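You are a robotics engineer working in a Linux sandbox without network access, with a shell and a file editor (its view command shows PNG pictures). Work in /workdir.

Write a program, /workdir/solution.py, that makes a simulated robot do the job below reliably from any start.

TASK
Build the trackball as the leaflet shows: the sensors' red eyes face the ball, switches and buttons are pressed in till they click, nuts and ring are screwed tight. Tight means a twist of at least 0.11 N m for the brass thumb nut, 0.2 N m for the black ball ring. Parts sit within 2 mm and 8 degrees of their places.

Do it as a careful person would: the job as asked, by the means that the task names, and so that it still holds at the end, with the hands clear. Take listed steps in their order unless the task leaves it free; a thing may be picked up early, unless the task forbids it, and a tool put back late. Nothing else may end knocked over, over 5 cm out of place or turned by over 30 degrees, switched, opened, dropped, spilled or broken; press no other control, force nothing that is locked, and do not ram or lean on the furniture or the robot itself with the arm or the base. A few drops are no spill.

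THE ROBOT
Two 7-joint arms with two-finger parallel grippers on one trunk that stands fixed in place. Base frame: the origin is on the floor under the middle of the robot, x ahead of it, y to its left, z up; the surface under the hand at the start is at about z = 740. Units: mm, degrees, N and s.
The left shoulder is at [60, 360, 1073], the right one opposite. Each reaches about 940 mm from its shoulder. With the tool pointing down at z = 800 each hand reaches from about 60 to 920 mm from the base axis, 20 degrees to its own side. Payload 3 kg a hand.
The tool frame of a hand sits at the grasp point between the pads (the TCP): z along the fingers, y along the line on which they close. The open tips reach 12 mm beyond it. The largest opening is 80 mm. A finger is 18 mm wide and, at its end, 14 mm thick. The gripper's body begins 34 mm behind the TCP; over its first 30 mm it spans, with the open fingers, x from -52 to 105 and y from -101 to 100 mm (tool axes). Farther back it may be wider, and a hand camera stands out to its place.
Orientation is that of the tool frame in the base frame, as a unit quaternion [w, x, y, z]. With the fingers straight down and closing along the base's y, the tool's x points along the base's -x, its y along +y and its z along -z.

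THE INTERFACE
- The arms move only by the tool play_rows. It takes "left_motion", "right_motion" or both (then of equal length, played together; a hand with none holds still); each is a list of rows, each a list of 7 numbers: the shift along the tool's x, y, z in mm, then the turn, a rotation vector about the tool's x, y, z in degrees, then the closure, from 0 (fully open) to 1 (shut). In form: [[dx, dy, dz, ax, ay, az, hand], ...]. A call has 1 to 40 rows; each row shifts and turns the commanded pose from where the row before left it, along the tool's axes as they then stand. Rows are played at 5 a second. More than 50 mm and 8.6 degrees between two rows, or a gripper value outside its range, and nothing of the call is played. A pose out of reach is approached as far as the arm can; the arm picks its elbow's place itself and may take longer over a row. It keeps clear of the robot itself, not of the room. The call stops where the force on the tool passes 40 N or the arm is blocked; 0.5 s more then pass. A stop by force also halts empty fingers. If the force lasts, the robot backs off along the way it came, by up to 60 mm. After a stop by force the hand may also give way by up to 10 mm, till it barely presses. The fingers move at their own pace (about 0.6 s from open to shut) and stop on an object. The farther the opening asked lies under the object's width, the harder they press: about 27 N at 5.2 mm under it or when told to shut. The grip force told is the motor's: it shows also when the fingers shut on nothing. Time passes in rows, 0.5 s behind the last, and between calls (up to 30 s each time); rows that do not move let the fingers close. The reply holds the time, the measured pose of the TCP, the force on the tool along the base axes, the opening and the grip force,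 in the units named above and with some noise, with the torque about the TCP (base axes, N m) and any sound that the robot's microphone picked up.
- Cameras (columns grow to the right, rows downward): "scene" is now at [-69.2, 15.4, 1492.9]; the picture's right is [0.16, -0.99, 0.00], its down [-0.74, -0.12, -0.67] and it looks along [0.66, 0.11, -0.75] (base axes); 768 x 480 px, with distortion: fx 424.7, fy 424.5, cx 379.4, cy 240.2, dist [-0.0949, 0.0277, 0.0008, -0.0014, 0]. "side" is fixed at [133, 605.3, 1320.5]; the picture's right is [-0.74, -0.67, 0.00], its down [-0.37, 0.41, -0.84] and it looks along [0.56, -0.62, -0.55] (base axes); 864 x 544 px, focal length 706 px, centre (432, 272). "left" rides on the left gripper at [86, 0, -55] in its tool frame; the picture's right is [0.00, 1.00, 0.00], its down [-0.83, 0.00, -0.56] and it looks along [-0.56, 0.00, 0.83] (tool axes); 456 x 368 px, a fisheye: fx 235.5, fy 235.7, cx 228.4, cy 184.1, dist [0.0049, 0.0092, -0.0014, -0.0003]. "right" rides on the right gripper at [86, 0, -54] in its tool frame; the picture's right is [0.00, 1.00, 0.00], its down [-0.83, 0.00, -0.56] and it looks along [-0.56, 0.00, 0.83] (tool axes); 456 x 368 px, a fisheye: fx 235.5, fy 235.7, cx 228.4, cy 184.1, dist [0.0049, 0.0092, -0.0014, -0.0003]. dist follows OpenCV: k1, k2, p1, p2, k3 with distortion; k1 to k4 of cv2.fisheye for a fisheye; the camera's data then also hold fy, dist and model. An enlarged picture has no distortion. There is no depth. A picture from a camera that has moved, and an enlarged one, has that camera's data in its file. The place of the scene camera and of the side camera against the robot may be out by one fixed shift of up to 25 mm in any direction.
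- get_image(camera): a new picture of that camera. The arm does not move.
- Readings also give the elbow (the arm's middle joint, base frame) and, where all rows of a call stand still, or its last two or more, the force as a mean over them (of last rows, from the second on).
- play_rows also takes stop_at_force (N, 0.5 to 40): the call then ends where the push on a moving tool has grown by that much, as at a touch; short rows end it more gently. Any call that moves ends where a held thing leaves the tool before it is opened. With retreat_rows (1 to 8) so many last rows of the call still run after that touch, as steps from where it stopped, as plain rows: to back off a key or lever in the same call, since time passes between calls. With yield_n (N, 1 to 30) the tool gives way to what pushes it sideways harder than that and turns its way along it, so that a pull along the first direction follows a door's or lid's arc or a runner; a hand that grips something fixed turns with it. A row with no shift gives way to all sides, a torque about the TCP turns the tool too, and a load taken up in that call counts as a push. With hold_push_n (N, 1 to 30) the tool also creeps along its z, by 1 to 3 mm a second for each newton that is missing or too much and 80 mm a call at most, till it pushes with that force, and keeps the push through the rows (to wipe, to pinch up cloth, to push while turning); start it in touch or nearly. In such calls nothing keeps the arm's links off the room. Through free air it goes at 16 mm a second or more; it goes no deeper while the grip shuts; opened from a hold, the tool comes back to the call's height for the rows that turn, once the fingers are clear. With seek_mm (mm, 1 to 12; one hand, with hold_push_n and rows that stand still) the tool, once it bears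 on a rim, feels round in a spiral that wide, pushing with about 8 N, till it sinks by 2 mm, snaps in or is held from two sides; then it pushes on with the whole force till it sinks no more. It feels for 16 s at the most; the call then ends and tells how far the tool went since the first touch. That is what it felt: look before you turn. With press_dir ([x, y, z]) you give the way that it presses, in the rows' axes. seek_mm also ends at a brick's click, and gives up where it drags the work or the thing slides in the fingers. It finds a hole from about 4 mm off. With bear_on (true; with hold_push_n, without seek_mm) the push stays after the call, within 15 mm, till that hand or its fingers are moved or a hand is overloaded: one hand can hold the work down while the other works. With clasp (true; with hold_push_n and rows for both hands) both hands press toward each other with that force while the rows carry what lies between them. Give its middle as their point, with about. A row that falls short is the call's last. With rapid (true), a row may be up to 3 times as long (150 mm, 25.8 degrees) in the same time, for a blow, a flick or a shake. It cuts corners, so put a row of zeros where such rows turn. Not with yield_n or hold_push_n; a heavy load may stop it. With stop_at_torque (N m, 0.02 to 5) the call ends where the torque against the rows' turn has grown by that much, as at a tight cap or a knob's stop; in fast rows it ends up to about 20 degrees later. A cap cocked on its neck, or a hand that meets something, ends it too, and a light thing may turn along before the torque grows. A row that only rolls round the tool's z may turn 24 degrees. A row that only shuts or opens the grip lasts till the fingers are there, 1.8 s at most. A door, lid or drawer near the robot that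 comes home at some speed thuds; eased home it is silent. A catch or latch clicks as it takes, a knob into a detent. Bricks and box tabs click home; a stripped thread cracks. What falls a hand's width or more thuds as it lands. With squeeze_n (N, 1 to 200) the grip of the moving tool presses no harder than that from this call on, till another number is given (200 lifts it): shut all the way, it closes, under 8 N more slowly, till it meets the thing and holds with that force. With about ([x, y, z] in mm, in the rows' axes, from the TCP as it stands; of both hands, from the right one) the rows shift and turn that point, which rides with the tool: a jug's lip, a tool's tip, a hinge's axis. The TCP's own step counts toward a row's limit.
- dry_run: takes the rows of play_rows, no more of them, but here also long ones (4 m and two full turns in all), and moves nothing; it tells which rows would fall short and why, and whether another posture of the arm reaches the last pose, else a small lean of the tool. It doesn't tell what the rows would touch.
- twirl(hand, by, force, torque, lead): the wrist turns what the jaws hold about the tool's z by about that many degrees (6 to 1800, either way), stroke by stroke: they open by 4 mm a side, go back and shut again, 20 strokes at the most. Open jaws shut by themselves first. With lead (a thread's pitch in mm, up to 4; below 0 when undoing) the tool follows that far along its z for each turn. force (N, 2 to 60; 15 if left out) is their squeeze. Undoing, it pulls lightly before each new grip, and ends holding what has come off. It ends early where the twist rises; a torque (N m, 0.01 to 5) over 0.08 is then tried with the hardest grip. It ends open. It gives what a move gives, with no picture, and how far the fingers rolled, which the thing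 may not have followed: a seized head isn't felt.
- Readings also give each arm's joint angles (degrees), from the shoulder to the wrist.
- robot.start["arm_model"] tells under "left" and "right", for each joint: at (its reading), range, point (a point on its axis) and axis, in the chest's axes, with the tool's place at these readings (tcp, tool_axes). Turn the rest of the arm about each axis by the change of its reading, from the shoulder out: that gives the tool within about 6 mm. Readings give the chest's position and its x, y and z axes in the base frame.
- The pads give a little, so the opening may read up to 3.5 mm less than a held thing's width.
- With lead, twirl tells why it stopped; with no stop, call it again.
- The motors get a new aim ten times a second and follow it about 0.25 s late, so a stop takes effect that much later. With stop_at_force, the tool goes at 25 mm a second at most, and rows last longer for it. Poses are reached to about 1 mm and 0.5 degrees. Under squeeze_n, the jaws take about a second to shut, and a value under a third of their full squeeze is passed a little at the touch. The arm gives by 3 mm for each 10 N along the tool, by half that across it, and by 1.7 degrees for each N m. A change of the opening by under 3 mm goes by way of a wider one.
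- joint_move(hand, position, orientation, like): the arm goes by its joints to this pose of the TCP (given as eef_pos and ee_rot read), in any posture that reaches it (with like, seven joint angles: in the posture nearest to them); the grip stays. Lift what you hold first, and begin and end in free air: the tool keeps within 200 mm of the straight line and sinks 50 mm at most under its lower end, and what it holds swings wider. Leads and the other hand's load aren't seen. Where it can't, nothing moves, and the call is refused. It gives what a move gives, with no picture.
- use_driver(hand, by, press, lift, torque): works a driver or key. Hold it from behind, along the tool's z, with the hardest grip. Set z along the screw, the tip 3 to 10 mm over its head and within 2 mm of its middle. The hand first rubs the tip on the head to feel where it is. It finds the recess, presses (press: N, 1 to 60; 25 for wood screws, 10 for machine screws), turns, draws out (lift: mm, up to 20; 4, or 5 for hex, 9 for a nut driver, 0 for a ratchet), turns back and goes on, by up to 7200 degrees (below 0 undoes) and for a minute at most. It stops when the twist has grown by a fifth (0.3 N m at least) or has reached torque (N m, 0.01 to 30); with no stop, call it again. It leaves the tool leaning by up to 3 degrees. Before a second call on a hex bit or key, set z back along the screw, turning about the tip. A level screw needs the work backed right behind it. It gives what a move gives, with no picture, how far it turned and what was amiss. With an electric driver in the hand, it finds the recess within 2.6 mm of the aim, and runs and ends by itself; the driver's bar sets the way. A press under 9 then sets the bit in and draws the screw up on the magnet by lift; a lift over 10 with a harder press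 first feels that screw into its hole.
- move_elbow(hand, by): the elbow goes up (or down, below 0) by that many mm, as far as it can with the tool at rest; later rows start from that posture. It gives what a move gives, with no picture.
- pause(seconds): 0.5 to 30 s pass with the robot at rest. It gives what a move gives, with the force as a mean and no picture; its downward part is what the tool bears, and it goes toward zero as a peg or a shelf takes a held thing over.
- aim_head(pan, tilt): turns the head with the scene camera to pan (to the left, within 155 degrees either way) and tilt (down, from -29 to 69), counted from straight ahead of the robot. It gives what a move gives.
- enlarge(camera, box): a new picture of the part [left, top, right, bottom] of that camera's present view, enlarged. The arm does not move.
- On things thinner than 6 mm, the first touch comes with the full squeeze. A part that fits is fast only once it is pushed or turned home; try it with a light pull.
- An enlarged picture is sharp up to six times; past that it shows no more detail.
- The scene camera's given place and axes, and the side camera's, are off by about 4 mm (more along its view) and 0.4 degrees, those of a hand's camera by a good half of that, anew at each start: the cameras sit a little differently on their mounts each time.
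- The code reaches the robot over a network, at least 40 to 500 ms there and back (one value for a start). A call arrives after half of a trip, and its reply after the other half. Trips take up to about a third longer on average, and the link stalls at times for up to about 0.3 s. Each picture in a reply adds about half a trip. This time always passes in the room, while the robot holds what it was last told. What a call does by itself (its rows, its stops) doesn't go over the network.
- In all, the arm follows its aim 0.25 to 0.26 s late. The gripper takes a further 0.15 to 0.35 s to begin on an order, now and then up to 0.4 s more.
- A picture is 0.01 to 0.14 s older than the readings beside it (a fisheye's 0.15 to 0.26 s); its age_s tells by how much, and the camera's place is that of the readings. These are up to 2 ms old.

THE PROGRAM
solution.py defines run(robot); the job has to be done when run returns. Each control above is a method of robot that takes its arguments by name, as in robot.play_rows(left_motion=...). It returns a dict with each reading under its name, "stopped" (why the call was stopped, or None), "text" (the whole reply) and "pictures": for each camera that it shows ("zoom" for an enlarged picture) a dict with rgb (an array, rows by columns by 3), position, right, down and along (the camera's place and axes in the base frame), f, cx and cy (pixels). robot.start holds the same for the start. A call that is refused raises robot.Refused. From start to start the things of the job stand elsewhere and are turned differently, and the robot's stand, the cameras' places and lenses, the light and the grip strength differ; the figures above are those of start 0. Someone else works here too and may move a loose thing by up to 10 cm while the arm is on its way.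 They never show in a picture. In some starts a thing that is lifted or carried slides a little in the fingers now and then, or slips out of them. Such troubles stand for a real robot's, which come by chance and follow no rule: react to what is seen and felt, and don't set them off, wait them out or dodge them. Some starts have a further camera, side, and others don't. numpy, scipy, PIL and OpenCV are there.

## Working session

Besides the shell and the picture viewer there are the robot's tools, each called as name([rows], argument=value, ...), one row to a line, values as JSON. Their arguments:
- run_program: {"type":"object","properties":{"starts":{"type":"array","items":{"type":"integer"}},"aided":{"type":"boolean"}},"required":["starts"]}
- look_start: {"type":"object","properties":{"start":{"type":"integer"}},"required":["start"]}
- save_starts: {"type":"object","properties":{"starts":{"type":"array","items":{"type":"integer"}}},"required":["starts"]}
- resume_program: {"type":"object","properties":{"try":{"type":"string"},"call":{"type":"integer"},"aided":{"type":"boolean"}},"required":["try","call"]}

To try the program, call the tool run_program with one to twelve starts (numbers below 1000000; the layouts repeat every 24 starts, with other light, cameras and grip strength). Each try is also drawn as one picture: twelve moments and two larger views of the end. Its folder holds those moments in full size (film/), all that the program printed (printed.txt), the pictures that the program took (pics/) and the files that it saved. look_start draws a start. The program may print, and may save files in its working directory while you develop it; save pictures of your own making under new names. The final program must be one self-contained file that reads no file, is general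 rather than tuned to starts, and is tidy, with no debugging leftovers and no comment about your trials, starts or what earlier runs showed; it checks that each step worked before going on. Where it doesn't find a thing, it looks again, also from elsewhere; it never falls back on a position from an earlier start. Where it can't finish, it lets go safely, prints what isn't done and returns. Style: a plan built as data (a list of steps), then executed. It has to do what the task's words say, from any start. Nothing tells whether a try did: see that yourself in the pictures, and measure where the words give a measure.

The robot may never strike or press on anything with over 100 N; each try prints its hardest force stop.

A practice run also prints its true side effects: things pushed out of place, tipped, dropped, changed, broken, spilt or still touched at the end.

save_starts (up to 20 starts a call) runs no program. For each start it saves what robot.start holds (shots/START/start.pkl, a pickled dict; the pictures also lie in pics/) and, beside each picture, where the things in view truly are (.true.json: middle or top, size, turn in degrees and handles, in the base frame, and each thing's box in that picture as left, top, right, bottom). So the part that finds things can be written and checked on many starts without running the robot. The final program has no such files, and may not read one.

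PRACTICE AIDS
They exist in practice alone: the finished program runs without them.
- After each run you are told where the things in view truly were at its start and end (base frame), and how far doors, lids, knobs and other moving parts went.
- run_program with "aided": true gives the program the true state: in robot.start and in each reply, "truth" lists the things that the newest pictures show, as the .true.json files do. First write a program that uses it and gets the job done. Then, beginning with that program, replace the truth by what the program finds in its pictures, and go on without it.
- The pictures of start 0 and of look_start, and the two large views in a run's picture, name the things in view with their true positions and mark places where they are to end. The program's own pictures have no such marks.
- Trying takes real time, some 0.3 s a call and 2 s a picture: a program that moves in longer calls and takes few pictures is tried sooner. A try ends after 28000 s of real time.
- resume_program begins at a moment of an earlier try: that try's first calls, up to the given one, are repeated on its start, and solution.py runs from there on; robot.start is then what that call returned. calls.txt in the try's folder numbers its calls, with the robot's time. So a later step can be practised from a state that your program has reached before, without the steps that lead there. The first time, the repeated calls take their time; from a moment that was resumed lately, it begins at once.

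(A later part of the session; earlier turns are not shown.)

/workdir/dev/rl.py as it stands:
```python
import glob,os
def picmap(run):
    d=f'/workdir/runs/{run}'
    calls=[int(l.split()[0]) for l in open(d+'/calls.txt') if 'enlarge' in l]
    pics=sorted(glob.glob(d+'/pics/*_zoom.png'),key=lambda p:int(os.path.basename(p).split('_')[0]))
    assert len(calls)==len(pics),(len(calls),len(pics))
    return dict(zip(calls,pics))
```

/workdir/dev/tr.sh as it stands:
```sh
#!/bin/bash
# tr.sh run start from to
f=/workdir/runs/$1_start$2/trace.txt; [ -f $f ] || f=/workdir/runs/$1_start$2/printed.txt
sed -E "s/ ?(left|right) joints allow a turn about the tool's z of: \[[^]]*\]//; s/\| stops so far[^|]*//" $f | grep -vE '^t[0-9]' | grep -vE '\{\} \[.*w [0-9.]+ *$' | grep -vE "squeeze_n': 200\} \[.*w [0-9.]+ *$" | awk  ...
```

```bash
cd /workdir/dev; cat src/z_dev.py; ./tr.sh 026 12 | grep -n -iE "torque|snap|sensor" | cut -c1-260 | head -70
```

```text
# ================= development hook (not part of the final program)
import pickle, time, traceback, functools, sys
np.set_printoptions(precision=2, suppress=True, linewidth=220)
TRACE, REC, ECHO = [], [None], [False]
def vec(T): return np.r_[T[:3, 3], rotation_vector(T)]
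def note(*a):
    r = REC[0]; line = f"[{len(r.log) - 1} t{r.time:.0f}] " + " ".join(str(x) for x in a); TRACE.append(line)
    if ECHO[0]: sys.stdout.write(line + "\n")
def strip(r):
    r = dict(r); r['pictures'] = {k: {a: (b if a != 'rgb' else b.shape) for a, b in v.items()} for k, v in r.get('pictures', {}).items()}; return r
class Recorder:
    def __init__(s, robot):
        s.robot, s.start, s.Refused, s.time = robot, robot.start, robot.Refused, 0; s.log = [('start', {}, strip(robot.start))]
    def __getattr__(s, name):
        def call(**k):
            try: r = getattr(s.robot, name)(**k)
            except s.Refused as e:
                s.log.append((name, k, str(e))); note('REFUSED', name, e); raise
            s.log.append((name, k, strip(r))); s.time = r.get('time', s.time)
            side = 'left' if 'left_motion' in k else 'right'
            extra = ' | '.join(x for x in r['text'].split('\n') if not x.startswith(('left_', 'right_', 'chest', 'head', 'time', 'truth', 'left joints', 'right joints', 'stops so far')))
            opts = {a: b for a, b in k.items() if 'motion' not in a}
            if name == 'play_rows' and (extra or set(opts) - {'squeeze_n'}):
                note('    ', side[0], opts, r[side + '_eef_pos'], 'F', r[side + '_force'], 'Tz', r[side + '_torque'][2], 'w', r[side + '_width'],
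                     extra.replace("the commanded pose now lies on the row's line, as far along as the tool got", '').replace(' on the tool changed by as much as was asked;', '')[:230])
            if name == 'move_elbow': note('    elbow', k, r[k['hand'] + '_elbow'], extra[:100])
            if name == 'dry_run' and 'short' in r['text']: note('    dry', r['text'][:150])
            return r
        return call
def spy(owner, name, after):
    old = owner[name] if isinstance(owner, dict) else getattr(owner, name)
    @functools.wraps(old)
    def new(*a, **k):
        r = old(*a, **k); after(r, *a, **k); return r
    if isinstance(owner, dict): owner[name] = new
    else: setattr(owner, name, new)
LASTFIT = [None]
def _keep(r, views, shape, *a, **k): LASTFIT[0] = r; RECENT.append(r); del RECENT[:-26]; FITS.append((len(REC[0].log) - 1, sys._getframe(2).f_code.co_name, r.pose, r.quality)) if sys._getframe(2).f_code.co_name not in ('<lambda>', 'guess') else None
FITS, RECENT = [], []
G = globals()
spy(G, 'refine', _keep)
spy(G, 'recognise', lambda r, v, kind, *a: note('  recognise', kind.name, len(v), 'q%.2f' % r.quality, r.pose[:3, 3], 'tilt %.0f' % kind.tilt(r.pose)))
spy(Bench, 'take_stock', lambda r, b, m: note('stock', r, *([vec(b.chassis), [(t.kind.name, *t.place[:2].round().astype(int).tolist(), round(float(t.score), 2)) for t in b.loose]] if r else [])))
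spy(Assembler, 'choose_grasp', lambda g, *a: note('  grasp', None if g is None else f'{g.hand.side} c{g.cost:.0f} {g.pose[:3, 3]} tilt{tool_tilt(g.pose):.0f} wind{g.hand.winding(g.pose):.0f} w{g.width:.0f} op{g.opening} direct {g.direct}'))
spy(Assembler, 'sight_load', lambda r, a, h, *x: note('  load', r, 'q%.2f' % min(RECENT[::-1], key=lambda f: abs(f.pose - h.pose @ h.hold).max()).quality, h.hold[:3, 3], 'w', h.width, 'tilt %.1f' % h.load.kind.tilt(h.pose @ h.hold)))
spy(Assembler, 'sight_chassis', lambda r, a, *x, **k: note('  chassis q%.2f' % LASTFIT[0].quality, LASTFIT[0].total, vec(a.bench.chassis)))
spy(Assembler, 'line_up', lambda r, a, h, *x, **k: note('  goal', r[:3, 3], 'tilt %.1f' % tool_tilt(r), 'off', (h.pose - r)[:3, 3]))
spy(Assembler, 'sits_well', lambda r, a, step, v: note('  sits', step.name, r, 'q%.2f' % LASTFIT[0].quality, LASTFIT[0].total, vec(inv(a.bench.chassis) @ LASTFIT[0].pose @ inv(step.kind.nearest(a.bench.chassis @ step.seat, LASTFIT[0].pose)) @ a.bench.chassis @ shift(*step.seat[:3, 3])) - np.r_[step.seat[:3, 3], 0, 0, 0]))
spy(Assembler, 'drive', lambda r, a, h, g: note('  swivel %s %.0f tilt %.0f bend %.0f' % (h.side, h.swivel(), tool_tilt(g), h.posture(g)[1])) if h.swivel() > 90 else None)
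spy(Hand, 'roll', lambda r, h, d, *x, **k: note('  rolled %.0f wind %.0f' % (d, h.winding(h.pose))) if k else None)
spy(Assembler, 'put_down', lambda r, a, h, s: note('  put down', a.bench.loose[-1].place))
def _before(name):
    old = getattr(Assembler, name)
    def new(self, step):
        note('==', name, step.name); return old(self, step)
    setattr(Assembler, name, new)
for _n in ('fit', 'inspect', 'recover'): _before(_n)
_print = print
def print(*a):
    note('!!', *a); _print(f't{REC[0].time:.0f}', *a)
_run = run
def run(robot):
    REC[0] = Recorder(robot)
    try: _run(REC[0])
    except Exception:
        note(traceback.format_exc()); _print(traceback.format_exc()[-900:])
    finally:
        if not ECHO[0]:
            open('trace.txt', 'w').write('\n'.join(TRACE) + '\n'); pickle.dump((REC[0].log, FITS), open('log.pkl', 'wb'))
1:[12 t4] stock True [681.5  -79.11 759.4    0.     0.     0.13] [('cover', 644, -239, 0.97), ('ball', 827, 140, 0.75), ('ring', 809, -266, 0.49), ('button', 623, 226, 0.97), ('button', 463, 142, 0.91), ('sensor'
55:[88 t135] == fit sensor 1
56:[92 t145]   recognise sensor 2 q0.97 [584.28   4.38 757.27] tilt 0
73:[114 t180]   sits sensor 1 True q0.93 71 [ 0.57  0.42  0.58  0.21 -0.29  0.04]
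74:[114 t180] == fit sensor 2
75:[119 t191]   recognise sensor 2 q0.73 [816.15 113.33 750.07] tilt 89
76:[121 t196]   recognise sensor 3 q0.76 [816.73 113.01 750.52] tilt 90
91:[147 t277] !! sensor 2: the fingers shut to 0.0 mm on the sensor
92:[147 t277] == recover sensor 2
94:[159 t287] == fit sensor 2
95:[164 t308]   recognise sensor 2 q0.93 [812.81 128.56 750.97] tilt 92
101:[172 t325] !! sensor 2: the fingers shut to 0.0 mm on the sensor
102:[172 t325] == recover sensor 2
104:[185 t338] == fit sensor 2
105:[190 t358]   recognise sensor 2 q0.69 [815.33 125.39 751.81] tilt 90
106:[192 t363]   recognise sensor 3 q0.91 [816.04 124.15 750.38] tilt 92
111:[199 t378] !! sensor 2: the fingers shut to 0.0 mm on the sensor
112:[199 t378] == recover sensor 2
114:[211 t388] == fit sensor 2
115:[216 t407]   recognise sensor 2 q0.88 [810.37 135.84 750.85] tilt 91
124:[236 t462]   recognise sensor 2 q0.91 [ 482.58 -155.47  743.69] tilt 91
133:[255 t517]   recognise sensor 2 q0.95 [ 480.45 -155.69  743.73] tilt 90
142:[274 t574]   recognise sensor 2 q0.94 [ 481.76 -156.82  743.74] tilt 90
151:[293 t631]   recognise sensor 2 q0.94 [ 482.3  -154.89  743.37] tilt 90
160:[312 t688]   recognise sensor 2 q0.89 [ 480.81 -155.39  743.93] tilt 90
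169:[332 t738]   recognise sensor 2 q0.97 [ 482.84 -156.85  750.13] tilt 0
185:[353 t774]   sits sensor 2 True q0.93 72 [-0.07 -0.33  0.47 -0.08 -0.32  0.2 ]
227:[419 t887]      l {'stop_at_force': 5} [648.4, -49.7, 777.9] F [-0.4, -0.9, 0.9] Tz 0.0 w 9.2 heard: snap
244:[444 t927]      l {'stop_at_force': 5} [648.9, -110.9, 777.7] F [-0.1, -0.5, 0.7] Tz -0.01 w 8.9 heard: snap | stopped in row 7 (left hand): the force 
252:[450 t938]   sits sensor 1 True q0.87 35 [0.41 0.26 0.42 0.2  0.03 0.09]
253:[450 t938]   sits sensor 2 True q0.80 31 [-0.05  0.36  0.21  0.38  0.12  0.35]
292:[502 t1032]      r {'stop_at_torque': 0.06, 'hold_push_n': 4} [615.1, -79.7, 808.6] F [-4.2, -0.6, 2.3] Tz -0.07 w 16.9 
295:[508 t1046]      r {'stop_at_torque': 0.06, 'hold_push_n': 4} [614.8, -79.9, 802.9] F [0.7, -1.0, 2.9] Tz -0.03 w 17.0 
298:[514 t1060]      r {'stop_at_torque': 0.06, 'hold_push_n': 4} [615.0, -79.6, 803.0] F [-0.8, 0.4, 2.3] Tz -0.03 w 17.5 
301:[520 t1073]      r {'stop_at_torque': 0.06, 'hold_push_n': 4} [615.0, -79.4, 804.0] F [-0.9, -1.5, 2.9] Tz -0.02 w 17.1 
304:[526 t1088]      r {'stop_at_torque': 0.06, 'hold_push_n': 4} [614.7, -78.7, 802.8] F [-0.5, 2.3, 2.0] Tz -0.03 w 17.2 
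307:[532 t1102]      r {'stop_at_torque': 0.06, 'hold_push_n': 4} [615.0, -79.5, 802.6] F [-2.9, -1.5, 4.9] Tz 0.01 w 16.9 
310:[538 t1116]      r {'stop_at_torque': 0.06, 'hold_push_n': 4} [615.1, -79.4, 803.3] F [-2.2, -1.2, 4.2] Tz 0.0 w 16.9 
313:[544 t1128]      r {'stop_at_torque': 0.06, 'hold_push_n': 4} [615.1, -79.8, 803.9] F [-0.3, 1.8, 0.9] Tz 0.08 w 17.1 stopped in row 5 (right hand): the torque grew by the amount asked; the commanded pose is no
316:[550 t1138]      r {'stop_at_torque': 0.13, 'hold_push_n': 5} [615.9, -79.3, 804.2] F [0.3, -0.5, 0.1] Tz 0.0 w 16.3 stopped in row 6 (right hand): the torque grew by the amount asked; the commanded pose is now
318:[552 t1144]      r {'stop_at_torque': 0.25, 'hold_push_n': 5} [616.3, -79.5, 803.8] F [-3.2, -3.2, 8.1] Tz 0.09 w 16.4 
355:[615 t1259]      r {'stop_at_torque': 0.06, 'hold_push_n': 4} [748.4, -41.4, 808.2] F [-1.4, -1.7, 3.5] Tz 0.0 w 16.9 
358:[621 t1274]      r {'stop_at_torque': 0.06, 'hold_push_n': 4} [748.6, -41.1, 802.8] F [-5.8, -2.7, 4.2] Tz -0.03 w 17.3 
361:[627 t1290]      r {'stop_at_torque': 0.06, 'hold_push_n': 4} [749.0, -39.9, 805.1] F [-4.9, -2.3, 4.6] Tz -0.03 w 16.9 
364:[633 t1304]      r {'stop_at_torque': 0.06, 'hold_push_n': 4} [749.2, -40.6, 804.5] F [-2.7, -0.7, 4.0] Tz -0.02 w 16.9 
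367:[639 t1319]      r {'stop_at_torque': 0.06, 'hold_push_n': 4} [749.4, -41.4, 803.3] F [-2.3, 2.2, 4.4] Tz 0.0 w 17.1 
370:[645 t1333]      r {'stop_at_torque': 0.06, 'hold_push_n': 4} [749.5, -40.7, 804.6] F [-2.1, -1.3, 4.9] Tz 0.0 w 16.8 
373:[651 t1346]      r {'stop_at_torque': 0.06, 'hold_push_n': 4} [749.2, -41.1, 804.5] F [1.0, -1.8, 4.7] Tz -0.04 w 17.0 
376:[657 t1359]      r {'stop_at_torque': 0.06, 'hold_push_n': 4} [749.7, -41.2, 804.1] F [-1.8, 0.2, 0.5] Tz 0.04 w 16.6 stopped in row 6 (right hand): the torque grew by the amount asked; the commanded pose is no
379:[663 t1370]      r {'stop_at_torque': 0.13, 'hold_push_n': 5} [749.8, -40.1, 803.5] F [0.2, 1.4, -0.3] Tz -0.03 w 16.3 stopped in row 7 (right hand): the torque grew by the amount asked; the commanded pose is n
381:[665 t1376]      r {'stop_at_torque': 0.25, 'hold_push_n': 5} [750.2, -40.5, 803.3] F [-2.5, -1.0, 7.2] Tz 0.03 w 16.3 
401:[693 t1426]      r {'stop_at_torque': 0.06, 'hold_push_n': 4} [749.5, -117.5, 808.1] F [-2.9, -0.9, 3.2] Tz 0.0 w 16.6 
404:[699 t1441]      r {'stop_at_torque': 0.06, 'hold_push_n': 4} [749.4, -116.4, 804.2] F [-4.3, -0.2, 3.6] Tz -0.02 w 17.0 
407:[705 t1455]      r {'stop_at_torque': 0.06, 'hold_push_n': 4} [749.5, -116.7, 802.8] F [-2.0, 0.0, 3.7] Tz 0.04 w 16.8 
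410:[711 t1469]      r {'stop_at_torque': 0.06, 'hold_push_n': 4} [749.7, -116.1, 803.4] F [-5.0, -1.8, 4.2] Tz -0.02 w 17.0 
413:[717 t1483]      r {'stop_at_torque': 0.06, 'hold_push_n': 4} [749.7, -116.9, 803.6] F [-1.7, -0.6, 3.4] Tz -0.03 w 17.1 
416:[724 t1500]      r {'stop_at_torque': 0.06, 'hold_push_n': 4} [749.6, -117.0, 802.9] F [-1.8, -0.5, 3.3] Tz -0.02 w 17.1 
419:[730 t1514]      r {'stop_at_torque': 0.06, 'hold_push_n': 4} [749.8, -117.5, 803.5] F [0.3, -2.1, 3.5] Tz 0.0 w 16.8 
422:[736 t1525]      r {'stop_at_torque': 0.06, 'hold_push_n': 4} [750.2, -117.4, 804.4] F [-0.7, 0.0, -0.3] Tz 0.05 w 17.2 stopped in row 5 (right hand): the torque grew by the amount asked; the commanded pose is 
425:[742 t1536]      r {'stop_at_torque': 0.13, 'hold_push_n': 5} [750.3, -116.3, 804.2] F [0.8, -0.3, 0.3] Tz -0.05 w 16.5 stopped in row 6 (right hand): the torque grew by the amount asked; the commanded pose is 
427:[744 t1542]      r {'stop_at_torque': 0.25, 'hold_push_n': 5} [750.6, -116.7, 803.7] F [-1.9, -2.0, 4.5] Tz 0.1 w 16.5 
465:[796 t1629]      r {'stop_at_torque': 0.1, 'hold_push_n': 4} [710.1, -79.0, 800.1] F [0.5, -2.2, 2.9] Tz 0.01 w 57.1 
469:[803 t1644]      r {'stop_at_torque': 0.1, 'hold_push_n': 4} [709.4, -77.7, 800.4] F [0.1, 0.1, 0.3] Tz -0.03 w 57.9 stopped in row 22 (right hand): the torque grew by the amount asked; the commanded pose is no
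473:[810 t1659]      r {'stop_at_torque': 0.36, 'hold_push_n': 12} [711.8, -78.0, 799.3] F [0.3, 0.6, 0.3] Tz -0.13 w 57.2 stopped in row 11 (right hand): the torque grew by the amount asked; the commanded pose is 
475:[812 t1661]      r {'stop_at_torque': 0.42, 'hold_push_n': 12} [712.4, -78.2, 799.1] F [1.4, -0.6, -0.2] Tz -0.18 w 57.2 stopped in row 3 (right hand): the torque grew by the amount asked; the commanded pose is
495:[843 t1712]      l {'stop_at_force': 10} [650.3, -48.9, 808.1] F [0.0, -0.6, 0.1] Tz -0.01 w 0.0 heard: snap | stopped in row 10 (left hand): the force 
514:[868 t1751]      l {'stop_at_force': 12} [649.8, -107.2, 797.5] F [-0.2, -0.1, 0.6] Tz -0.02 w 26.7 heard: snap | stopped in row 5 (left hand): the force 
```

```bash
cd /workdir/dev; ./tr.sh 026 12 114 345 230 | head -120
```

```text
[114 t180]   chassis q0.79 420 [682.67 -80.59 759.28  -0.     0.05   0.28]
[114 t180]   sits sensor 1 True q0.93 71 [ 0.57  0.42  0.58  0.21 -0.29  0.04]
[114 t180] == fit sensor 2
[119 t191]   recognise sensor 2 q0.73 [816.15 113.33 750.07] tilt 89
[121 t196]   recognise sensor 3 q0.76 [816.73 113.01 750.52] tilt 90
[125 t208]   recognise ball 2 q0.92 [823.01 139.87 769.14] tilt 0
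[125 t208]   grasp None
[126 t208]   grasp left c105 [822.74 139.71 772.13] tilt6 wind91 w44 op60 direct False
[128 t216]      l {'stop_at_force': 6} [822.9, 139.6, 804.0] F [-0.4, -0.3, 0.4] Tz 0.01 w 60.0 
[130 t217]      l {'stop_at_force': 6} [823.6, 139.6, 790.4] F [0.2, -0.6, 0.4] Tz 0.0 w 60.0 
[131 t220]      l {'stop_at_force': 6} [823.5, 140.1, 772.0] F [0.5, -0.4, -0.7] Tz -0.01 w 60.0 
[134 t223]   load True q0.76 [ 0.55 -0.14  2.86] w 42.4 tilt 0.0
[137 t257]      l {'stop_at_force': 6} [458.3, -56.4, 778.3] F [0.4, -0.1, -0.5] Tz 0.0 w 42.4 
[138 t259]      l {'stop_at_force': 4} [458.1, -54.4, 764.9] F [-0.1, 0.1, -0.4] Tz 0.03 w 42.4 stopped in row 8 (left hand): the force 
[140 t262]   put down [458.01 -54.66 762.  ]
[141 t262]   grasp left c283 [821.42 107.41 762.07] tilt30 wind3 w24 op33 direct False
[143 t272]      l {'stop_at_force': 6} [821.3, 106.7, 794.1] F [-0.4, 0.2, -0.7] Tz -0.01 w 32.8 
[145 t273]      l {'stop_at_force': 6} [820.8, 106.5, 780.0] F [-0.4, 1.1, 0.0] Tz -0.01 w 32.8 
[146 t275]      l {'stop_at_force': 6} [821.5, 106.3, 762.1] F [-0.1, 0.3, 1.0] Tz -0.01 w 32.8 
[147 t277] !! sensor 2: the fingers shut to 0.0 mm on the sensor
[147 t277] == recover sensor 2
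[159 t287] stock True [681.84 -79.36 759.4    0.     0.     0.3 ] [('cover', 644, -239, 0.97), ('ball', 455, -51, 0.86), ('ring', 808, -265, 0.53), ('button', 623, 226, 0.97), ('button', 463, 142, 0.91), ('sensor', 804, 136, 0.7),
[159 t287] == fit sensor 2
[164 t308]   recognise sensor 2 q0.93 [812.81 128.56 750.97] tilt 92
[165 t308]   grasp left c273 [819.25 133.42 761.1 ] tilt30 wind-88 w23 op32 direct False
[167 t318]      l {'stop_at_force': 6} [819.3, 133.2, 792.5] F [1.1, 0.4, 1.0] Tz 0.0 w 32.1 
[169 t320]      l {'stop_at_force': 6} [819.9, 133.8, 779.8] F [0.6, -0.2, -1.0] Tz 0.0 w 32.1 
[170 t323]      l {'stop_at_force': 6} [819.2, 133.1, 762.2] F [-1.2, -0.3, 2.3] Tz 0.0 w 32.4 
[171 t324]      l {'stop_at_force': 4} [819.1, 132.9, 762.2] F [-0.9, 1.2, 1.1] Tz 0.0 w 32.3 stopped in row 1 (left hand): the force 
[172 t325] !! sensor 2: the fingers shut to 0.0 mm on the sensor
[172 t325] == recover sensor 2
[185 t338] stock True [681.81 -79.48 759.4    0.     0.     0.23] [('cover', 644, -239, 0.97), ('ball', 457, -52, 0.94), ('ring', 805, -264, 0.59), ('button', 463, 142, 0.98), ('button', 623, 227, 0.87), ('sensor', 801, 129, 0.6),
[185 t338] == fit sensor 2
[190 t358]   recognise sensor 2 q0.69 [815.33 125.39 751.81] tilt 90
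[192 t363]   recognise sensor 3 q0.91 [816.04 124.15 750.38] tilt 92
[193 t363]   grasp left c268 [825.23 120.49 760.2 ] tilt15 wind32 w23 op32 direct False
[195 t372]      l {'stop_at_force': 6} [825.3, 120.0, 792.5] F [-0.5, 0.0, 0.8] Tz -0.03 w 32.5 
[197 t373]      l {'stop_at_force': 6} [825.3, 120.8, 779.3] F [0.4, 0.1, 0.2] Tz -0.03 w 32.5 
[198 t376]      l {'stop_at_force': 6} [826.0, 121.1, 761.3] F [0.0, -1.2, -0.1] Tz -0.03 w 32.5 stopped in row 10 (left hand): the force 
[199 t378] !! sensor 2: the fingers shut to 0.0 mm on the sensor
[199 t378] == recover sensor 2
[211 t388] stock True [682.03 -79.25 759.41   0.     0.     0.19] [('cover', 644, -239, 0.98), ('ball', 459, -55, 0.65), ('ring', 807, -266, 0.68), ('button', 622, 227, 0.96), ('button', 463, 140, 0.76), ('sensor', 809, 142, 0.66)
[211 t388] == fit sensor 2
[216 t407]   recognise sensor 2 q0.88 [810.37 135.84 750.85] tilt 91
[217 t407]   grasp left c276 [812.92 135.8  762.44] tilt30 wind62 w20 op29 direct False
[219 t417]      l {'stop_at_force': 6} [812.9, 134.7, 794.1] F [0.3, 0.7, -0.3] Tz 0.01 w 29.0 
[221 t418]      l {'stop_at_force': 6} [813.6, 135.4, 780.3] F [-0.3, 0.1, 0.1] Tz -0.04 w 29.0 
[222 t421]      l {'stop_at_force': 6} [813.2, 135.8, 762.2] F [0.0, -0.3, 1.6] Tz -0.01 w 29.0 
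[225 t424]   load True q0.69 [ 8.14 -0.11  8.19] w 20.2 tilt 90.4
[229 t450]      l {'stop_at_force': 6} [482.3, -151.7, 768.4] F [-0.4, 0.1, 1.4] Tz 0.04 w 20.2 
[230 t452]      l {'stop_at_force': 4} [483.5, -155.0, 755.7] F [-0.2, 0.3, 0.0] Tz -0.01 w 20.2 stopped in row 8 (left hand): the force 
[232 t455]   put down [ 481.81 -156.15  744.34]
[236 t462]   recognise sensor 2 q0.91 [ 482.58 -155.47  743.69] tilt 91
[237 t462]   grasp left c299 [ 481.61 -153.74  752.78] tilt1 wind35 w18 op34 direct False
[239 t470]      l {'stop_at_force': 6} [481.5, -152.6, 784.6] F [0.3, 0.1, 0.2] Tz -0.02 w 33.8 
[241 t472]      l {'stop_at_force': 6} [481.9, -154.5, 769.6] F [0.1, -1.1, 0.2] Tz -0.02 w 33.8 
[242 t474]      l {'stop_at_force': 6} [482.1, -154.0, 753.0] F [0.5, 0.2, -0.1] Tz -0.01 w 33.8 
[245 t477]   load True q0.93 [-2.18 -0.09  9.27] w 16.9 tilt 91.4
[248 t504]      l {'stop_at_force': 6} [480.8, -153.2, 767.7] F [0.6, 0.0, 0.1] Tz 0.02 w 16.9 
[249 t506]      l {'stop_at_force': 4} [480.8, -154.5, 753.4] F [-1.6, -0.4, 0.5] Tz 0.02 w 16.9 stopped in row 9 (left hand): the force 
[251 t509]   put down [ 481.89 -156.55  744.17]
[255 t517]   recognise sensor 2 q0.95 [ 480.45 -155.69  743.73] tilt 90
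[256 t517]   grasp left c300 [ 479.5  -153.95  753.02] tilt1 wind36 w18 op34 direct False
[258 t525]      l {'stop_at_force': 6} [479.2, -154.3, 785.0] F [-0.1, 0.1, 0.1] Tz 0.01 w 34.1 
[260 t527]      l {'stop_at_force': 6} [479.0, -154.4, 770.8] F [-0.5, -0.3, 0.5] Tz -0.01 w 34.1 
[261 t529]      l {'stop_at_force': 6} [480.0, -153.8, 752.8] F [1.0, 0.4, 0.3] Tz 0.03 w 34.1 
[264 t532]   load True q0.91 [-2.23  0.11  8.71] w 17.3 tilt 91.4
[267 t561]      l {'stop_at_force': 6} [480.3, -153.8, 767.4] F [0.0, 0.4, 0.2] Tz -0.02 w 17.2 
[268 t563]      l {'stop_at_force': 4} [481.0, -155.1, 752.9] F [0.7, 0.1, -0.9] Tz 0.03 w 17.2 stopped in row 9 (left hand): the force 
[270 t566]   put down [ 482.23 -157.13  744.23]
[274 t574]   recognise sensor 2 q0.94 [ 481.76 -156.82  743.74] tilt 90
[275 t574]   grasp left c306 [ 480.85 -155.06  753.29] tilt2 wind35 w18 op28 direct False
[277 t582]      l {'stop_at_force': 6} [480.9, -154.2, 785.4] F [0.8, -0.6, 0.2] Tz 0.0 w 28.0 
[279 t584]      l {'stop_at_force': 6} [481.4, -154.6, 771.0] F [0.3, -0.1, 0.0] Tz 0.02 w 28.0 
[280 t586]      l {'stop_at_force': 6} [480.8, -155.0, 754.0] F [-0.2, -0.9, 0.3] Tz 0.01 w 28.0 
[283 t589]   load True q0.84 [-2.1   0.2  10.21] w 17.0 tilt 91.6
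[286 t618]      l {'stop_at_force': 6} [480.2, -153.0, 769.2] F [-0.2, 0.0, -0.1] Tz -0.02 w 16.9 
[287 t621]      l {'stop_at_force': 4} [481.1, -154.0, 754.6] F [-1.2, 0.5, 1.2] Tz 0.03 w 16.9 stopped in row 9 (left hand): the force 
[289 t624]   put down [ 482.43 -155.99  744.45]
[293 t631]   recognise sensor 2 q0.94 [ 482.3  -154.89  743.37] tilt 90
[294 t631]   grasp left c299 [ 486.03 -161.39  752.51] tilt0 wind36 w18 op34 direct False
[296 t640]      l {'stop_at_force': 6} [486.0, -162.3, 783.5] F [-0.4, 0.7, 0.7] Tz 0.02 w 33.9 
[298 t642]      l {'stop_at_force': 6} [486.3, -161.4, 770.3] F [-0.2, 0.1, -0.7] Tz -0.02 w 33.9 
[299 t644]      l {'stop_at_force': 6} [485.2, -160.8, 752.8] F [-0.5, 0.4, 0.0] Tz -0.03 w 33.9 
[302 t647]   load True q0.94 [ 6.52 -0.05  9.  ] w 16.9 tilt 91.4
[305 t675]      l {'stop_at_force': 6} [486.0, -161.4, 766.2] F [0.7, -0.2, 0.0] Tz -0.03 w 16.9 
[306 t678]      l {'stop_at_force': 4} [484.6, -161.5, 753.2] F [0.4, 0.2, 0.4] Tz -0.03 w 16.9 stopped in row 8 (left hand): the force 
[308 t680]   put down [ 481.41 -156.11  744.02]
[312 t688]   recognise sensor 2 q0.89 [ 480.81 -155.39  743.93] tilt 90
[314 t694]   grasp right c194 [ 485.33 -163.19  754.01] tilt30 wind50 w18 op34 direct False
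[316 t704]      r {'stop_at_force': 6} [485.6, -162.8, 786.1] F [0.3, 0.0, -0.5] Tz -0.01 w 34.3 
[318 t706]      r {'stop_at_force': 6} [486.9, -162.7, 772.0] F [-0.3, 0.4, 0.3] Tz -0.02 w 34.3 
[319 t709]      r {'stop_at_force': 6} [485.3, -164.1, 755.1] F [0.2, -0.7, -0.1] Tz -0.04 w 34.5 stopped in row 10 (right hand): the force 
[322 t712]   load True q0.95 [-2.4  -0.14 14.41] w 16.8 tilt 90.1
[325 t725]      r {'stop_at_force': 6} [487.7, -163.4, 775.1] F [-0.3, 1.1, 0.4] Tz 0.01 w 16.8 
[326 t728]      r {'stop_at_force': 4} [488.7, -163.4, 762.4] F [0.1, -1.2, 1.0] Tz -0.02 w 16.8 stopped in row 8 (right hand): the force 
[328 t730]   put down [ 481.71 -156.54  751.56]
[332 t738]   recognise sensor 2 q0.97 [ 482.84 -156.85  750.13] tilt 0
[333 t738]   grasp right c2 [ 482.82 -156.93  765.63] tilt0 wind64 w18 op34 direct True
[335 t747]      r {'stop_at_force': 6} [482.5, -157.2, 797.7] F [0.7, 0.9, 1.1] Tz 0.0 w 33.7 
[337 t748]      r {'stop_at_force': 6} [482.4, -156.4, 783.4] F [-0.1, 0.3, 0.2] Tz 0.0 w 33.7 
[338 t751]      r {'stop_at_force': 6} [483.0, -156.3, 765.5] F [0.4, -0.4, 0.4] Tz 0.01 w 33.7 
[341 t754]   load True q0.97 [-0.16  0.03 15.01] w 17.2 tilt 0.3
[343 t761]   load True q0.97 [-0.17 -0.03 15.05] w 17.2 tilt 0.6
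[344 t761]   chassis q0.83 448 [682.47 -79.46 759.2    0.06   0.     0.19]
[344 t761]   goal [ 727.12 -111.13  784.32] tilt 0.6 off [-2.62  0.63 42.58]
```

```bash
cd /workdir/dev; ls /workdir/runs/026_start12 /workdir/runs/026_start12/film; ls /workdir/runs/026*png 2>/dev/null; cat pm2.py; ./tr.sh 026 14 | grep -B22 -A12 "fingers met" | cut -c1-230
```

```text
/workdir/runs/026_start12:
calls.txt
film
film.png
log.pkl
pics
printed.txt
solution.py
trace.txt

/workdir/runs/026_start12/film:
00_0s.png
01_62s.png
02_98s.png
03_164s.png
04_265s.png
05_421s.png
06_586s.png
07_875s.png
08_1024s.png
09_1263s.png
10_1478s.png
11_1768s.png
import sys,cv2,numpy as np
from rl import picmap
run=sys.argv[1]; ims=[]; PM=picmap(run)
for n in sys.argv[2:]:
    im=cv2.imread(PM[int(n)]); im=cv2.resize(im,(456,456)); cv2.putText(im,n,(3,16),0,.55,(0,255,255),1,cv2.LINE_AA); ims.append(im)
c=3 if len(ims) in (3,5,6,9) else min(4,len(ims))
while len(ims)%c: ims.append(ims[0]*0)
cv2.imwrite('/tmp/m.png',np.vstack([np.hstack(ims[i:i+c]) for i in range(0,len(ims),c)]))
[639 t1223]      r {'stop_at_force': 5} [710.3, -30.7, 800.8] F [-0.2, 0.6, -0.8] Tz -0.01 w 42.5 
[642 t1226]   chassis q0.81 307 [683.83 -30.25 759.19  -0.04  -0.05   0.16]
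[642 t1226]   sits ball True q0.77 52 [ 0.39  0.21 -1.1   0.    0.    0.  ]
[642 t1226] == fit ball ring
[646 t1236]   recognise ring 2 q0.82 [ 821.2  -256.73  752.69] tilt 1
[647 t1236]   grasp right c4 [ 821.13 -256.83  762.19] tilt1 wind1 w58 op74 direct True
[649 t1243]      r {'stop_at_force': 6} [821.1, -257.2, 794.1] F [-0.8, 0.6, 0.5] Tz -0.01 w 73.9 
[651 t1245]      r {'stop_at_force': 6} [821.5, -258.4, 779.3] F [-0.1, -0.6, 0.0] Tz -0.01 w 73.9 
[652 t1247]      r {'stop_at_force': 6} [820.2, -256.8, 762.0] F [0.1, 0.3, 0.4] Tz 0.01 w 73.9 
[655 t1251]   load True q0.86 [-0.69 -0.06  8.51] w 57.4 tilt 0.6
[657 t1257]   load True q0.85 [-0.79 -0.1   8.61] w 57.4 tilt 0.3
[658 t1257]   chassis q0.62 228 [683.76 -30.92 759.55  -0.02  -0.02   0.17]
[658 t1257]   goal [710.61 -30.78 798.66] tilt 0.6 off [-1.31  0.38 40.14]
[660 t1262]      r {'stop_at_force': 6} [710.2, -31.0, 807.9] F [0.5, 0.3, 0.2] Tz 0.01 w 57.4 
[661 t1262]   load True q0.60 [-1.04  0.04  9.01] w 57.4 tilt 0.8
[662 t1262]   chassis q0.61 229 [683.57 -30.32 759.42  -0.04  -0.03   0.41]
[662 t1262]   goal [710.5  -29.85 798.96] tilt 0.5 off [-0.3  -1.15  8.94]
[663 t1266]      r {'stop_at_force': 5} [710.2, -30.3, 801.2] F [0.0, 0.0, 0.7] Tz -0.01 w 57.4 stopped in row 6 (right hand): the force 
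[665 t1272]      r {'stop_at_torque': 0.1, 'hold_push_n': 4} [709.3, -29.6, 800.3] F [-4.2, -2.1, 4.5] Tz -0.02 w 57.2 
[665 t1272]   rolled 274 wind -150
[668 t1276]   chassis q0.69 353 [683.53 -30.2  759.57   0.01  -0.02   0.2 ]
[670 t1282]      r {'stop_at_force': 8} [708.9, -27.5, 806.2] F [-0.5, 0.5, 0.8] Tz 0.0 w 63.2 stopped in row 5 (right hand): the force 
[670 t1282] !! ball ring: the fingers met something above the ring
[670 t1282] == recover ball ring
[684 t1299] stock True [684.67 -27.23 759.41  -0.     0.     0.28] [('button', 584, 315, 0.95), ('button', 480, -38, 0.83)]
[684 t1299] == fit ball ring
[688 t1316]   chassis q0.58 415 [683.44 -30.82 759.46  -0.02   0.02   0.33]
[691 t1320]   chassis q0.67 440 [683.39 -30.99 759.2   -0.01   0.01   0.31]
[693 t1326]      r {'stop_at_force': 8} [709.7, -29.4, 801.5] F [0.3, 0.6, -0.6] Tz 0.02 w 63.2 
[695 t1333]      r {'stop_at_torque': 0.1, 'hold_push_n': 4} [708.7, -29.3, 800.6] F [-0.7, -0.1, 0.6] Tz -0.05 w 57.4 stopped in row 23 (right hand): the torque grew by the amount asked; the commanded pose is 
[695 t1333]   rolled 285 wind -114
[698 t1336]   chassis q0.75 322 [685.09 -29.44 759.39   0.    -0.05   0.59]
[700 t1343]      r {'stop_at_force': 8} [711.8, -30.5, 798.9] F [-1.2, 0.6, -0.1] Tz 0.02 w 63.2 
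[702 t1347]      r {'stop_at_torque': 0.36, 'hold_push_n': 12} [711.3, -30.0, 799.1] F [-0.5, 0.8, 0.7] Tz -0.14 w 56.9 stopped in row 5 (right hand): the torque grew by the amount asked; the commanded pose is 
[702 t1347]   rolled 50 wind 123
```

View /workdir/runs/026_start12/film.png

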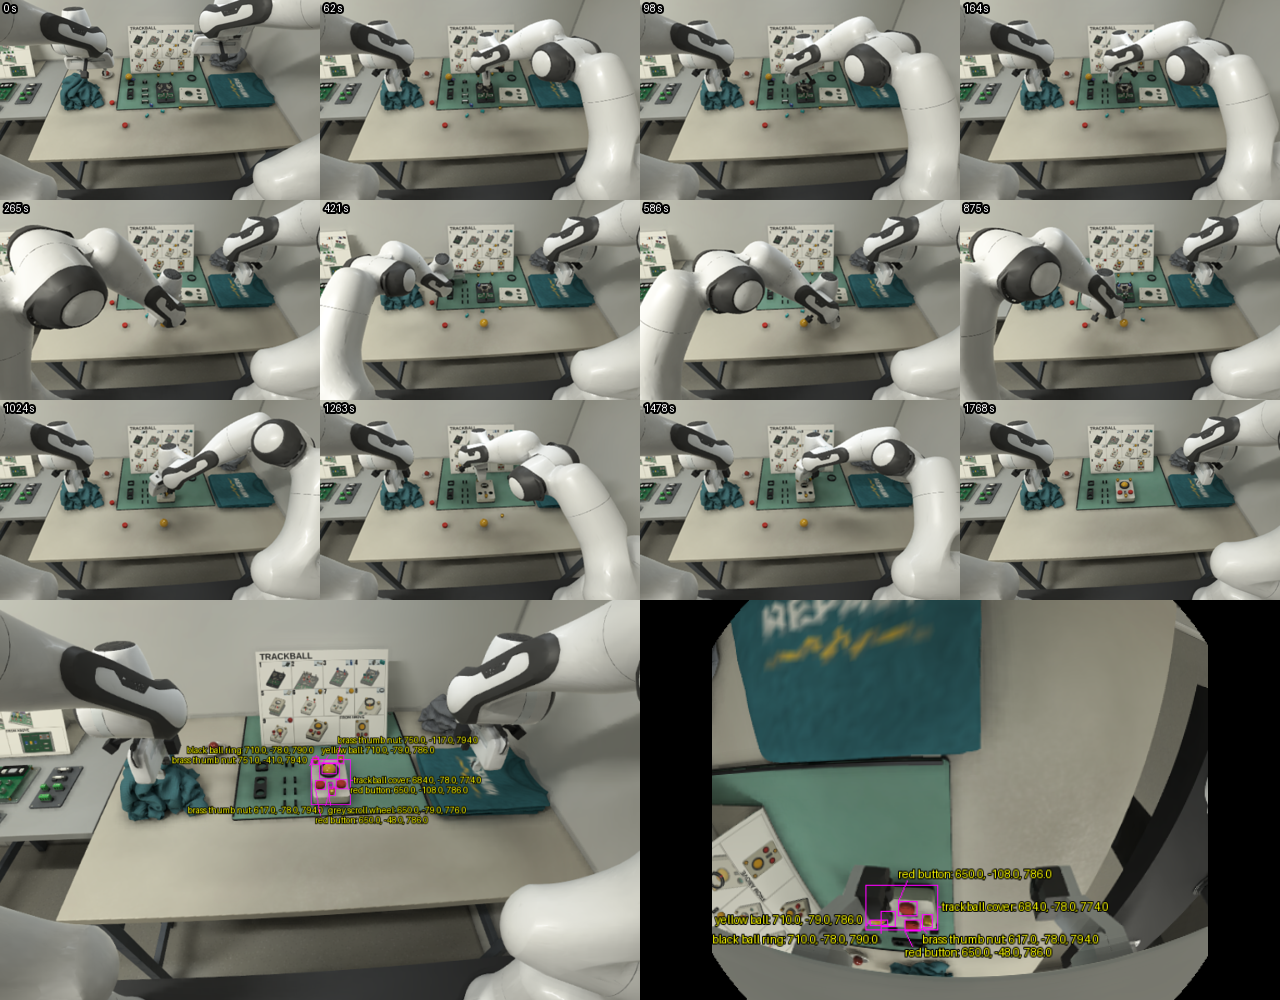

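```bash
cd /workdir/dev; ./tr.sh 026 12 0 115 420 | grep -E "stock|recognise|grasp|==" ; cat rp.py; cat rl.py | head -40
```

```text
[12 t4] stock True [681.5  -79.11 759.4    0.     0.     0.13] [('cover', 644, -239, 0.97), ('ball', 827, 140, 0.75), ('ring', 809, -266, 0.49), ('button', 623, 226, 0.97), ('button', 463, 142, 0.91), ('sensor', 584, 3, 0.84), ('sensor', 808, 117, 0.65), ('switch', 519, 28, 0.82), ('switch', 544, -52, 0.76), ('nut', 561, -151, 0.97), ('nut', 852, -140, 0.76), ('nut', 842, -46, 0.72), ('wheel', 780, 40, 0.85), ('rolle
[12 t4] == fit roller 1
[17 t30]   recognise roller 2 q0.93 [714.15  38.06 758.63] tilt 0
[21 t37]   recognise roller 2 q0.94 [666.6   37.87 758.23] tilt 0
[23 t44]   grasp right c18 [714.15  38.05 765.63] tilt0 wind14 w10 op26 direct True
[42 t70] == fit roller 2
[43 t70]   grasp right c14 [666.6   37.89 765.23] tilt0 wind12 w10 op26 direct True
[64 t98] == fit roller 3
[68 t107]   recognise roller 2 q0.87 [618.32  38.33 758.43] tilt 0
[69 t107]   grasp right c15 [618.32  38.3  765.43] tilt0 wind10 w10 op26 direct True
[88 t135] == fit sensor 1
[92 t145]   recognise sensor 2 q0.97 [584.28   4.38 757.27] tilt 0
[93 t145]   grasp right c1 [584.32   4.28 772.77] tilt0 wind-115 w18 op34 direct True
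[114 t180] == fit sensor 2
from tl import *
from rl import picmap
class Run:
    def __init__(s,run):
        s.log,s.fits=pickle.load(open(f'/workdir/runs/{run}/log.pkl','rb')); s.pm=picmap(run)
    def state(s,n):
        while not (isinstance(s.log[n][2],dict) and 'left_eef_pos' in s.log[n][2]): n-=1
        return s.log[n][2]
    def tool(s,n,h):
        r=s.state(n); q=r[h+'_ee_rot']; return frame(Rotation.from_quat([*q[1:],q[0]]).as_matrix(),r[h+'_eef_pos'])
    def truth(s,n,name):
        return [t for t in s.log[n][2].get('truth',[]) if name in t['name']]
import json
def _J(p): j=json.load(open(p)); return {k:np.array(v) if isinstance(v,list) else v for k,v in j.items()}
def _pic(s,n): return cv2.imread(s.pm[n])[...,::-1].copy(), s.log[n][2]['pictures']['zoom']
def _mount(s,h):
    if not hasattr(s,'mnt'): s.mnt={}
    if h not in s.mnt:
        mount=inv(s.tool(0,h))@campose(s.log[0][2]['pictures'][h]); n=next(i for i,e in enumerate(s.log) if e[0]=='enlarge' and e[1]['camera']==h); rgb,j=_pic(s,n)
        fit=refine([View(rgb,mount,j['f'],(j['cx']-.5,j['cy']-.5))],gripper(s.width(n,h)).at(inv(mount)),mount,(2.5,2.5,5,.15,.15,.2),(6,4,3,2,1,.6,.6),axes=mount[:3,:3],spacing=4)
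        s.mnt[h]=mount@inv(fit.pose)@mount
    return s.mnt[h]
def _state_for(s,n,h):
    while n and not (isinstance(s.log[n][2],dict) and (h+'_motion' in s.log[n][1] and s.log[n][0]=='play_rows' or s.log[n][1].get('hand')==h)): n-=1
    return n
def _width(s,n,h): return float(np.clip(s.log[_state_for(s,n,h)][2][h+'_width'],0,80))
def _view(s,n):
    h=s.log[n][1]['camera']; rgb,j=_pic(s,n); tool=s.tool(_state_for(s,n,h),h)
    v=View(rgb,tool@_mount(s,h),j['f'],(j['cx']-.5,j['cy']-.5),[gripper(s.width(n,h)).plus([PALM]).at(tool)]); v.tool=tool; return v
def _mosaics(s,last):
    ns=[n for n in range(last,0,-1) if s.log[n][0]=='enlarge'][:10]
    return [mosaic([s.view(n) for n in sorted([n for n in ns if s.log[n][1]['camera']==h][:4])]) for h in ('left','right')]
Run.view,Run.width,Run.mosaics=_view,_width,_mosaics
import glob,os
def picmap(run):
    d=f'/workdir/runs/{run}'
    calls=[int(l.split()[0]) for l in open(d+'/calls.txt') if 'enlarge' in l]
    pics=sorted(glob.glob(d+'/pics/*_zoom.png'),key=lambda p:int(os.path.basename(p).split('_')[0]))
    assert len(calls)==len(pics),(len(calls),len(pics))
    return dict(zip(calls,pics))
```

save_starts(starts=[12,13,14,15,16,17,18,19,20,21,22,23])

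```text
shots/12: start.pkl, pics/000_scene.true.json, pics/000_right.true.json, pics/000_left.true.json, pics/000_side.true.json
shots/13: start.pkl, pics/000_scene.true.json, pics/000_right.true.json, pics/000_left.true.json, pics/000_side.true.json
shots/14: start.pkl, pics/000_scene.true.json, pics/000_right.true.json, pics/000_left.true.json, pics/000_side.true.json
shots/15: start.pkl, pics/000_scene.true.json, pics/000_right.true.json, pics/000_left.true.json, pics/000_side.true.json
shots/16: start.pkl, pics/000_scene.true.json, pics/000_right.true.json, pics/000_left.true.json, pics/000_side.true.json
shots/17: start.pkl, pics/000_scene.true.json, pics/000_right.true.json, pics/000_left.true.json, pics/000_side.true.json
shots/18: start.pkl, pics/000_scene.true.json, pics/000_right.true.json, pics/000_left.true.json, pics/000_side.true.json
shots/19: start.pkl, pics/000_scene.true.json, pics/000_right.true.json, pics/000_left.true.json, pics/000_side.true.json
shots/20: start.pkl, pics/000_scene.true.json, pics/000_right.true.json, pics/000_left.true.json, pics/000_side.true.json
shots/21: start.pkl, pics/000_scene.true.json, pics/000_right.true.json, pics/000_left.true.json, pics/000_side.true.json
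shots/22: start.pkl, pics/000_scene.true.json, pics/000_right.true.json, pics/000_left.true.json, pics/000_side.true.json
shots/23: start.pkl, pics/000_scene.true.json, pics/000_right.true.json, pics/000_left.true.json, pics/000_side.true.json
```

```bash
cd /workdir/dev; python3 pm2.py 026_start12 117 119 121 144 162 164 168 192 196 216 220 225; cat tl.py; cat t15.py
```

```text
import sys, pickle, time; sys.path.insert(0,'/workdir/dev')
from prog import *
np.set_printoptions(precision=2, suppress=True, linewidth=200)
def load(s, run='016'): return pickle.load(open(f'/workdir/runs/{run}_start{s}/log.pkl','rb'))
def toolpose(e):
    h=e['cam']; q=e['state'][h+'_ee_rot']
    return frame(Rotation.from_quat([*q[1:],q[0]]).as_matrix(), e['state'][h+'_eef_pos'])
def campose(pic):
    R=np.c_[pic['right'],pic['down'],pic['along']]
    return frame(Rotation.from_matrix(R).as_matrix(), pic['position'])
def rawview(e, fix=np.eye(4), blockers=()):
    p=e['pic']; return View(p['rgb'], campose(p)@fix, p['f'], (p['cx']-.5,p['cy']-.5), blockers)
def draw(view, shape, scenery=(), scale=1, spacing=5, im=None, col=(0,0,255)):
    if im is None: im=cv2.resize(np.ascontiguousarray(view.rgb[...,::-1]).clip(0,255).astype(np.uint8),None,fx=scale,fy=scale,interpolation=cv2.INTER_CUBIC)
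    P,n,w=outline(view,shape,[*view.blockers,*scenery],spacing)
    if len(P):
        uv=view.project(P); off,ok=find_edges(view,uv,n,w,3); good=ok&(abs(off)<0.8+0.2*view.scale(P))
        for p,g in zip(uv,good): cv2.circle(im,tuple(np.round(((p+.5)*scale-.5)*16).astype(int)),14,(0,255,0) if g else col,-1,cv2.LINE_AA,4)
    return im
def sheet(ims, cols, path='/tmp/m.png', size=None):
    ims=[cv2.resize(i,(size,size),interpolation=cv2.INTER_AREA) if size else i for i in ims]
    while len(ims)%cols: ims.append(ims[0]*0)
    cv2.imwrite(path,np.vstack([np.hstack(ims[i:i+cols]) for i in range(0,len(ims),cols)]))
def label(im,t): cv2.putText(im,t,(3,16),0,.55,(0,255,255),1,cv2.LINE_AA); return im
def vec(T): return np.r_[T[:3,3],rotation_vector(T)]
def chassis_truth(L):
    w=[t for e in L[:12] for t in e['state'].get('truth',[]) if 'wheel' in t['name']][0]
    return shift(w['centre'][0]-98.7,w['centre'][1]-118,759.4)
def hulldist(uv, pts):
    h=uv[cv2.convexHull(uv.astype(np.float32),returnPoints=False)[:,0]]
    t=np.roll(h,-1,0)-h; L=norm(t,axis=1); ok=L>1e-4; n=t[ok,::-1]*(1,-1)/L[ok,None]
    return (pts@n.T-(h[ok]*n).sum(1)).max(1)
def tune(items, shapefn, x, free, reaches, prior=None, verbose=True):
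    """items: list of (view, pose, arg); shapefn(x,arg) -> list of (points,tone). Returns tuned x."""
    x=dict(x)
    for reach in reaches:
        obs=[]
        for v,T,arg in items:
            S=Shape(shapefn(x,arg)).at(T); P,n,w=outline(v,S,v.blockers,5)
            if not len(P): continue
            uv=v.project(P); sc=np.median(v.scale(P)); off,ok=find_edges(v,uv,n,w,max(2.5,reach*sc))
            own=np.argmin([abs(hulldist(v.project(p),uv)) for p in S.solids()],0)
            obs.append((v,T,arg,(uv+n*off[:,None])[ok],own[ok],sc))
        def res(y):
            r=[]
            for v,T,arg,E,own,sc in obs:
                for k,(p,_) in enumerate(shapefn(y,arg)):
                    if (own==k).any(): r.append(hulldist(v.project(moved(T,p)),E[own==k])/sc)
            return np.concatenate(r)
        r=res(x); J=np.stack([(res({**x,k:x[k]+.02})-r)/.02 for k in free],1); d=np.zeros(len(free))
        for it in range(6):
            q=r+J@d; w=1/(1+(q/max(.15,reach/4))**2)**2; d=d-np.linalg.solve((J.T*w)@J+1*np.eye(len(free)),(J.T*w)@q+1*d)
        for k,dd in zip(free,d): x[k]+=dd
        if verbose: print(reach,len(r),'med',np.median(abs(r+J@d)).round(3),{k:round(float(x[k]),2) for k in free})
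    return x
def cview(e,s):
    global MOUNTS
    if 'MOUNTS' not in globals(): MOUNTS=pickle.load(open('/workdir/dev/mounts.pkl','rb'))
    p=e['pic']; T=toolpose(e); b=[gripper(e['state'][e['cam']+'_width']).at(T)] if 'gripper' in globals() else []
    return View(p['rgb'],T@MOUNTS[s,e['cam']],p['f'],(p['cx']-.5,p['cy']-.5),b)
def closeups(name, starts=range(12)):
    for s in starts:
        L=load(s)
        for i,e in enumerate(L):
            if e['tag']==name+'0' and i+2<len(L): yield s,[cview(q,s) for q in L[i:i+3]],e['part'],L[i:i+3]
from tl import *
K={k.name:k for k in KINDS}
B=pickle.load(open('benches.pkl','rb'))
import glob
START=pickle.load(open(sorted(glob.glob('/workdir/shots/*/start.pkl'))[0],'rb'))
class R:
    start=START; Refused=KeyError
def setup(s):
    a=Assembler(R); b=a.bench; d=B[s]; b.board,b.chassis,b.clutter=d['board'],d['chassis'],d['clutter']
    b.loose=[Thing(K[n],K[n].squared(p),sc,True) for n,p,m,sc,_ in d['things']]
    for h in a.hands: h.bias=h.sign*b.chassis[1,3]; h.aim=h.berth(); h.opening=60
    return a
def put(h,pose,width=None):
    q=Rotation.from_matrix(pose[:3,:3]).as_quat(); h.reply=dict(h.reply); h.reply[h.side+'_ee_rot']=[q[3],*q[:3]]; h.reply[h.side+'_eef_pos']=pose[:3,3]; h.aim=pose
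    if width is not None: h.reply[h.side+'_width']=width
def main(s):
    a=setup(s); b=a.bench; P=a.planner; print('== start',s,b.chassis[:3,3])
    for step in PLAN:
        if step.action!='fit': continue
        seat=(b.chassis@step.seat)[:3,3]
        th=min([t for t in b.loose if t.kind is step.kind],key=lambda t:norm(t.place-seat)); line=f'{step.name:12s} {th.place.round()} tilt {th.kind.tilt(th.pose):.0f}'
        for n in range(5):
            t0=time.time(); G=P.grasps(th,step); dt=time.time()-t0
            if not G or G[0].cost>=1000: line+=f' NO GRASP {len(G)}'; break
            g=G[0]; h=g.hand
            line+=f' | {h.side[0]} c{g.cost:.0f} tilt{tool_tilt(g.pose):.0f} w{h.winding(g.pose):.0f} op{g.opening} {"D" if g.direct else "-"} {dt:.1f}s'
            put(h,g.pose,g.width-1); b.loose.remove(th); h.load=th; h.hold=inv(g.pose)@th.pose; h.opening=0
            if g.direct:
                p=P.seating(h,step,h.hold,h.width)
                if p is None: line+=' NO SEATING'
                else: line+=f' seat w{h.winding(p):.0f} yaw{tool_yaw(p):.0f} room{b.relief().room([p],finger_points(round(g.width+step.slack),round(g.width)),0)[0]:.1f}/{b.relief().room([p],finger_points(round(g.width+step.slack),round(g.width)),2)[0]:.1f}'; put(h,shift(z=50)@p,g.width+6); h.load=None; break
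            t0=time.time(); pl=P.places(h,step); dt=time.time()-t0
            if not pl: line+=' NO PLACE'; b.loose.append(th); break
            put(h,pl[0]); th.pose=th.kind.squared(pl[0]@h.hold); b.loose.append(th); h.load=None
            line+=f' -> {th.place.round()} tool{tool_tilt(pl[0]):.0f} part{th.kind.tilt(th.pose):.0f} {dt:.1f}s'
            # settle
            up=min([*th.kind.rests],key=lambda u:angle(th.pose[:3,:3]@u,Z)); th.pose=about(th.place,swing(th.pose[:3,:3]@up,Z))@th.pose; th.pose[2,3]+=b.relief(th).under(th.place)-moved(th.pose,th.kind.shape.points)[:,2].min()
        if th in b.loose: b.loose.remove(th)
        b.seated[step]=step.seat; print(line)
        for o in a.hands:
            if o is not h: put(o,o.berth())
if __name__=='__main__':
    for s in map(int,sys.argv[1:]): main(s)
```

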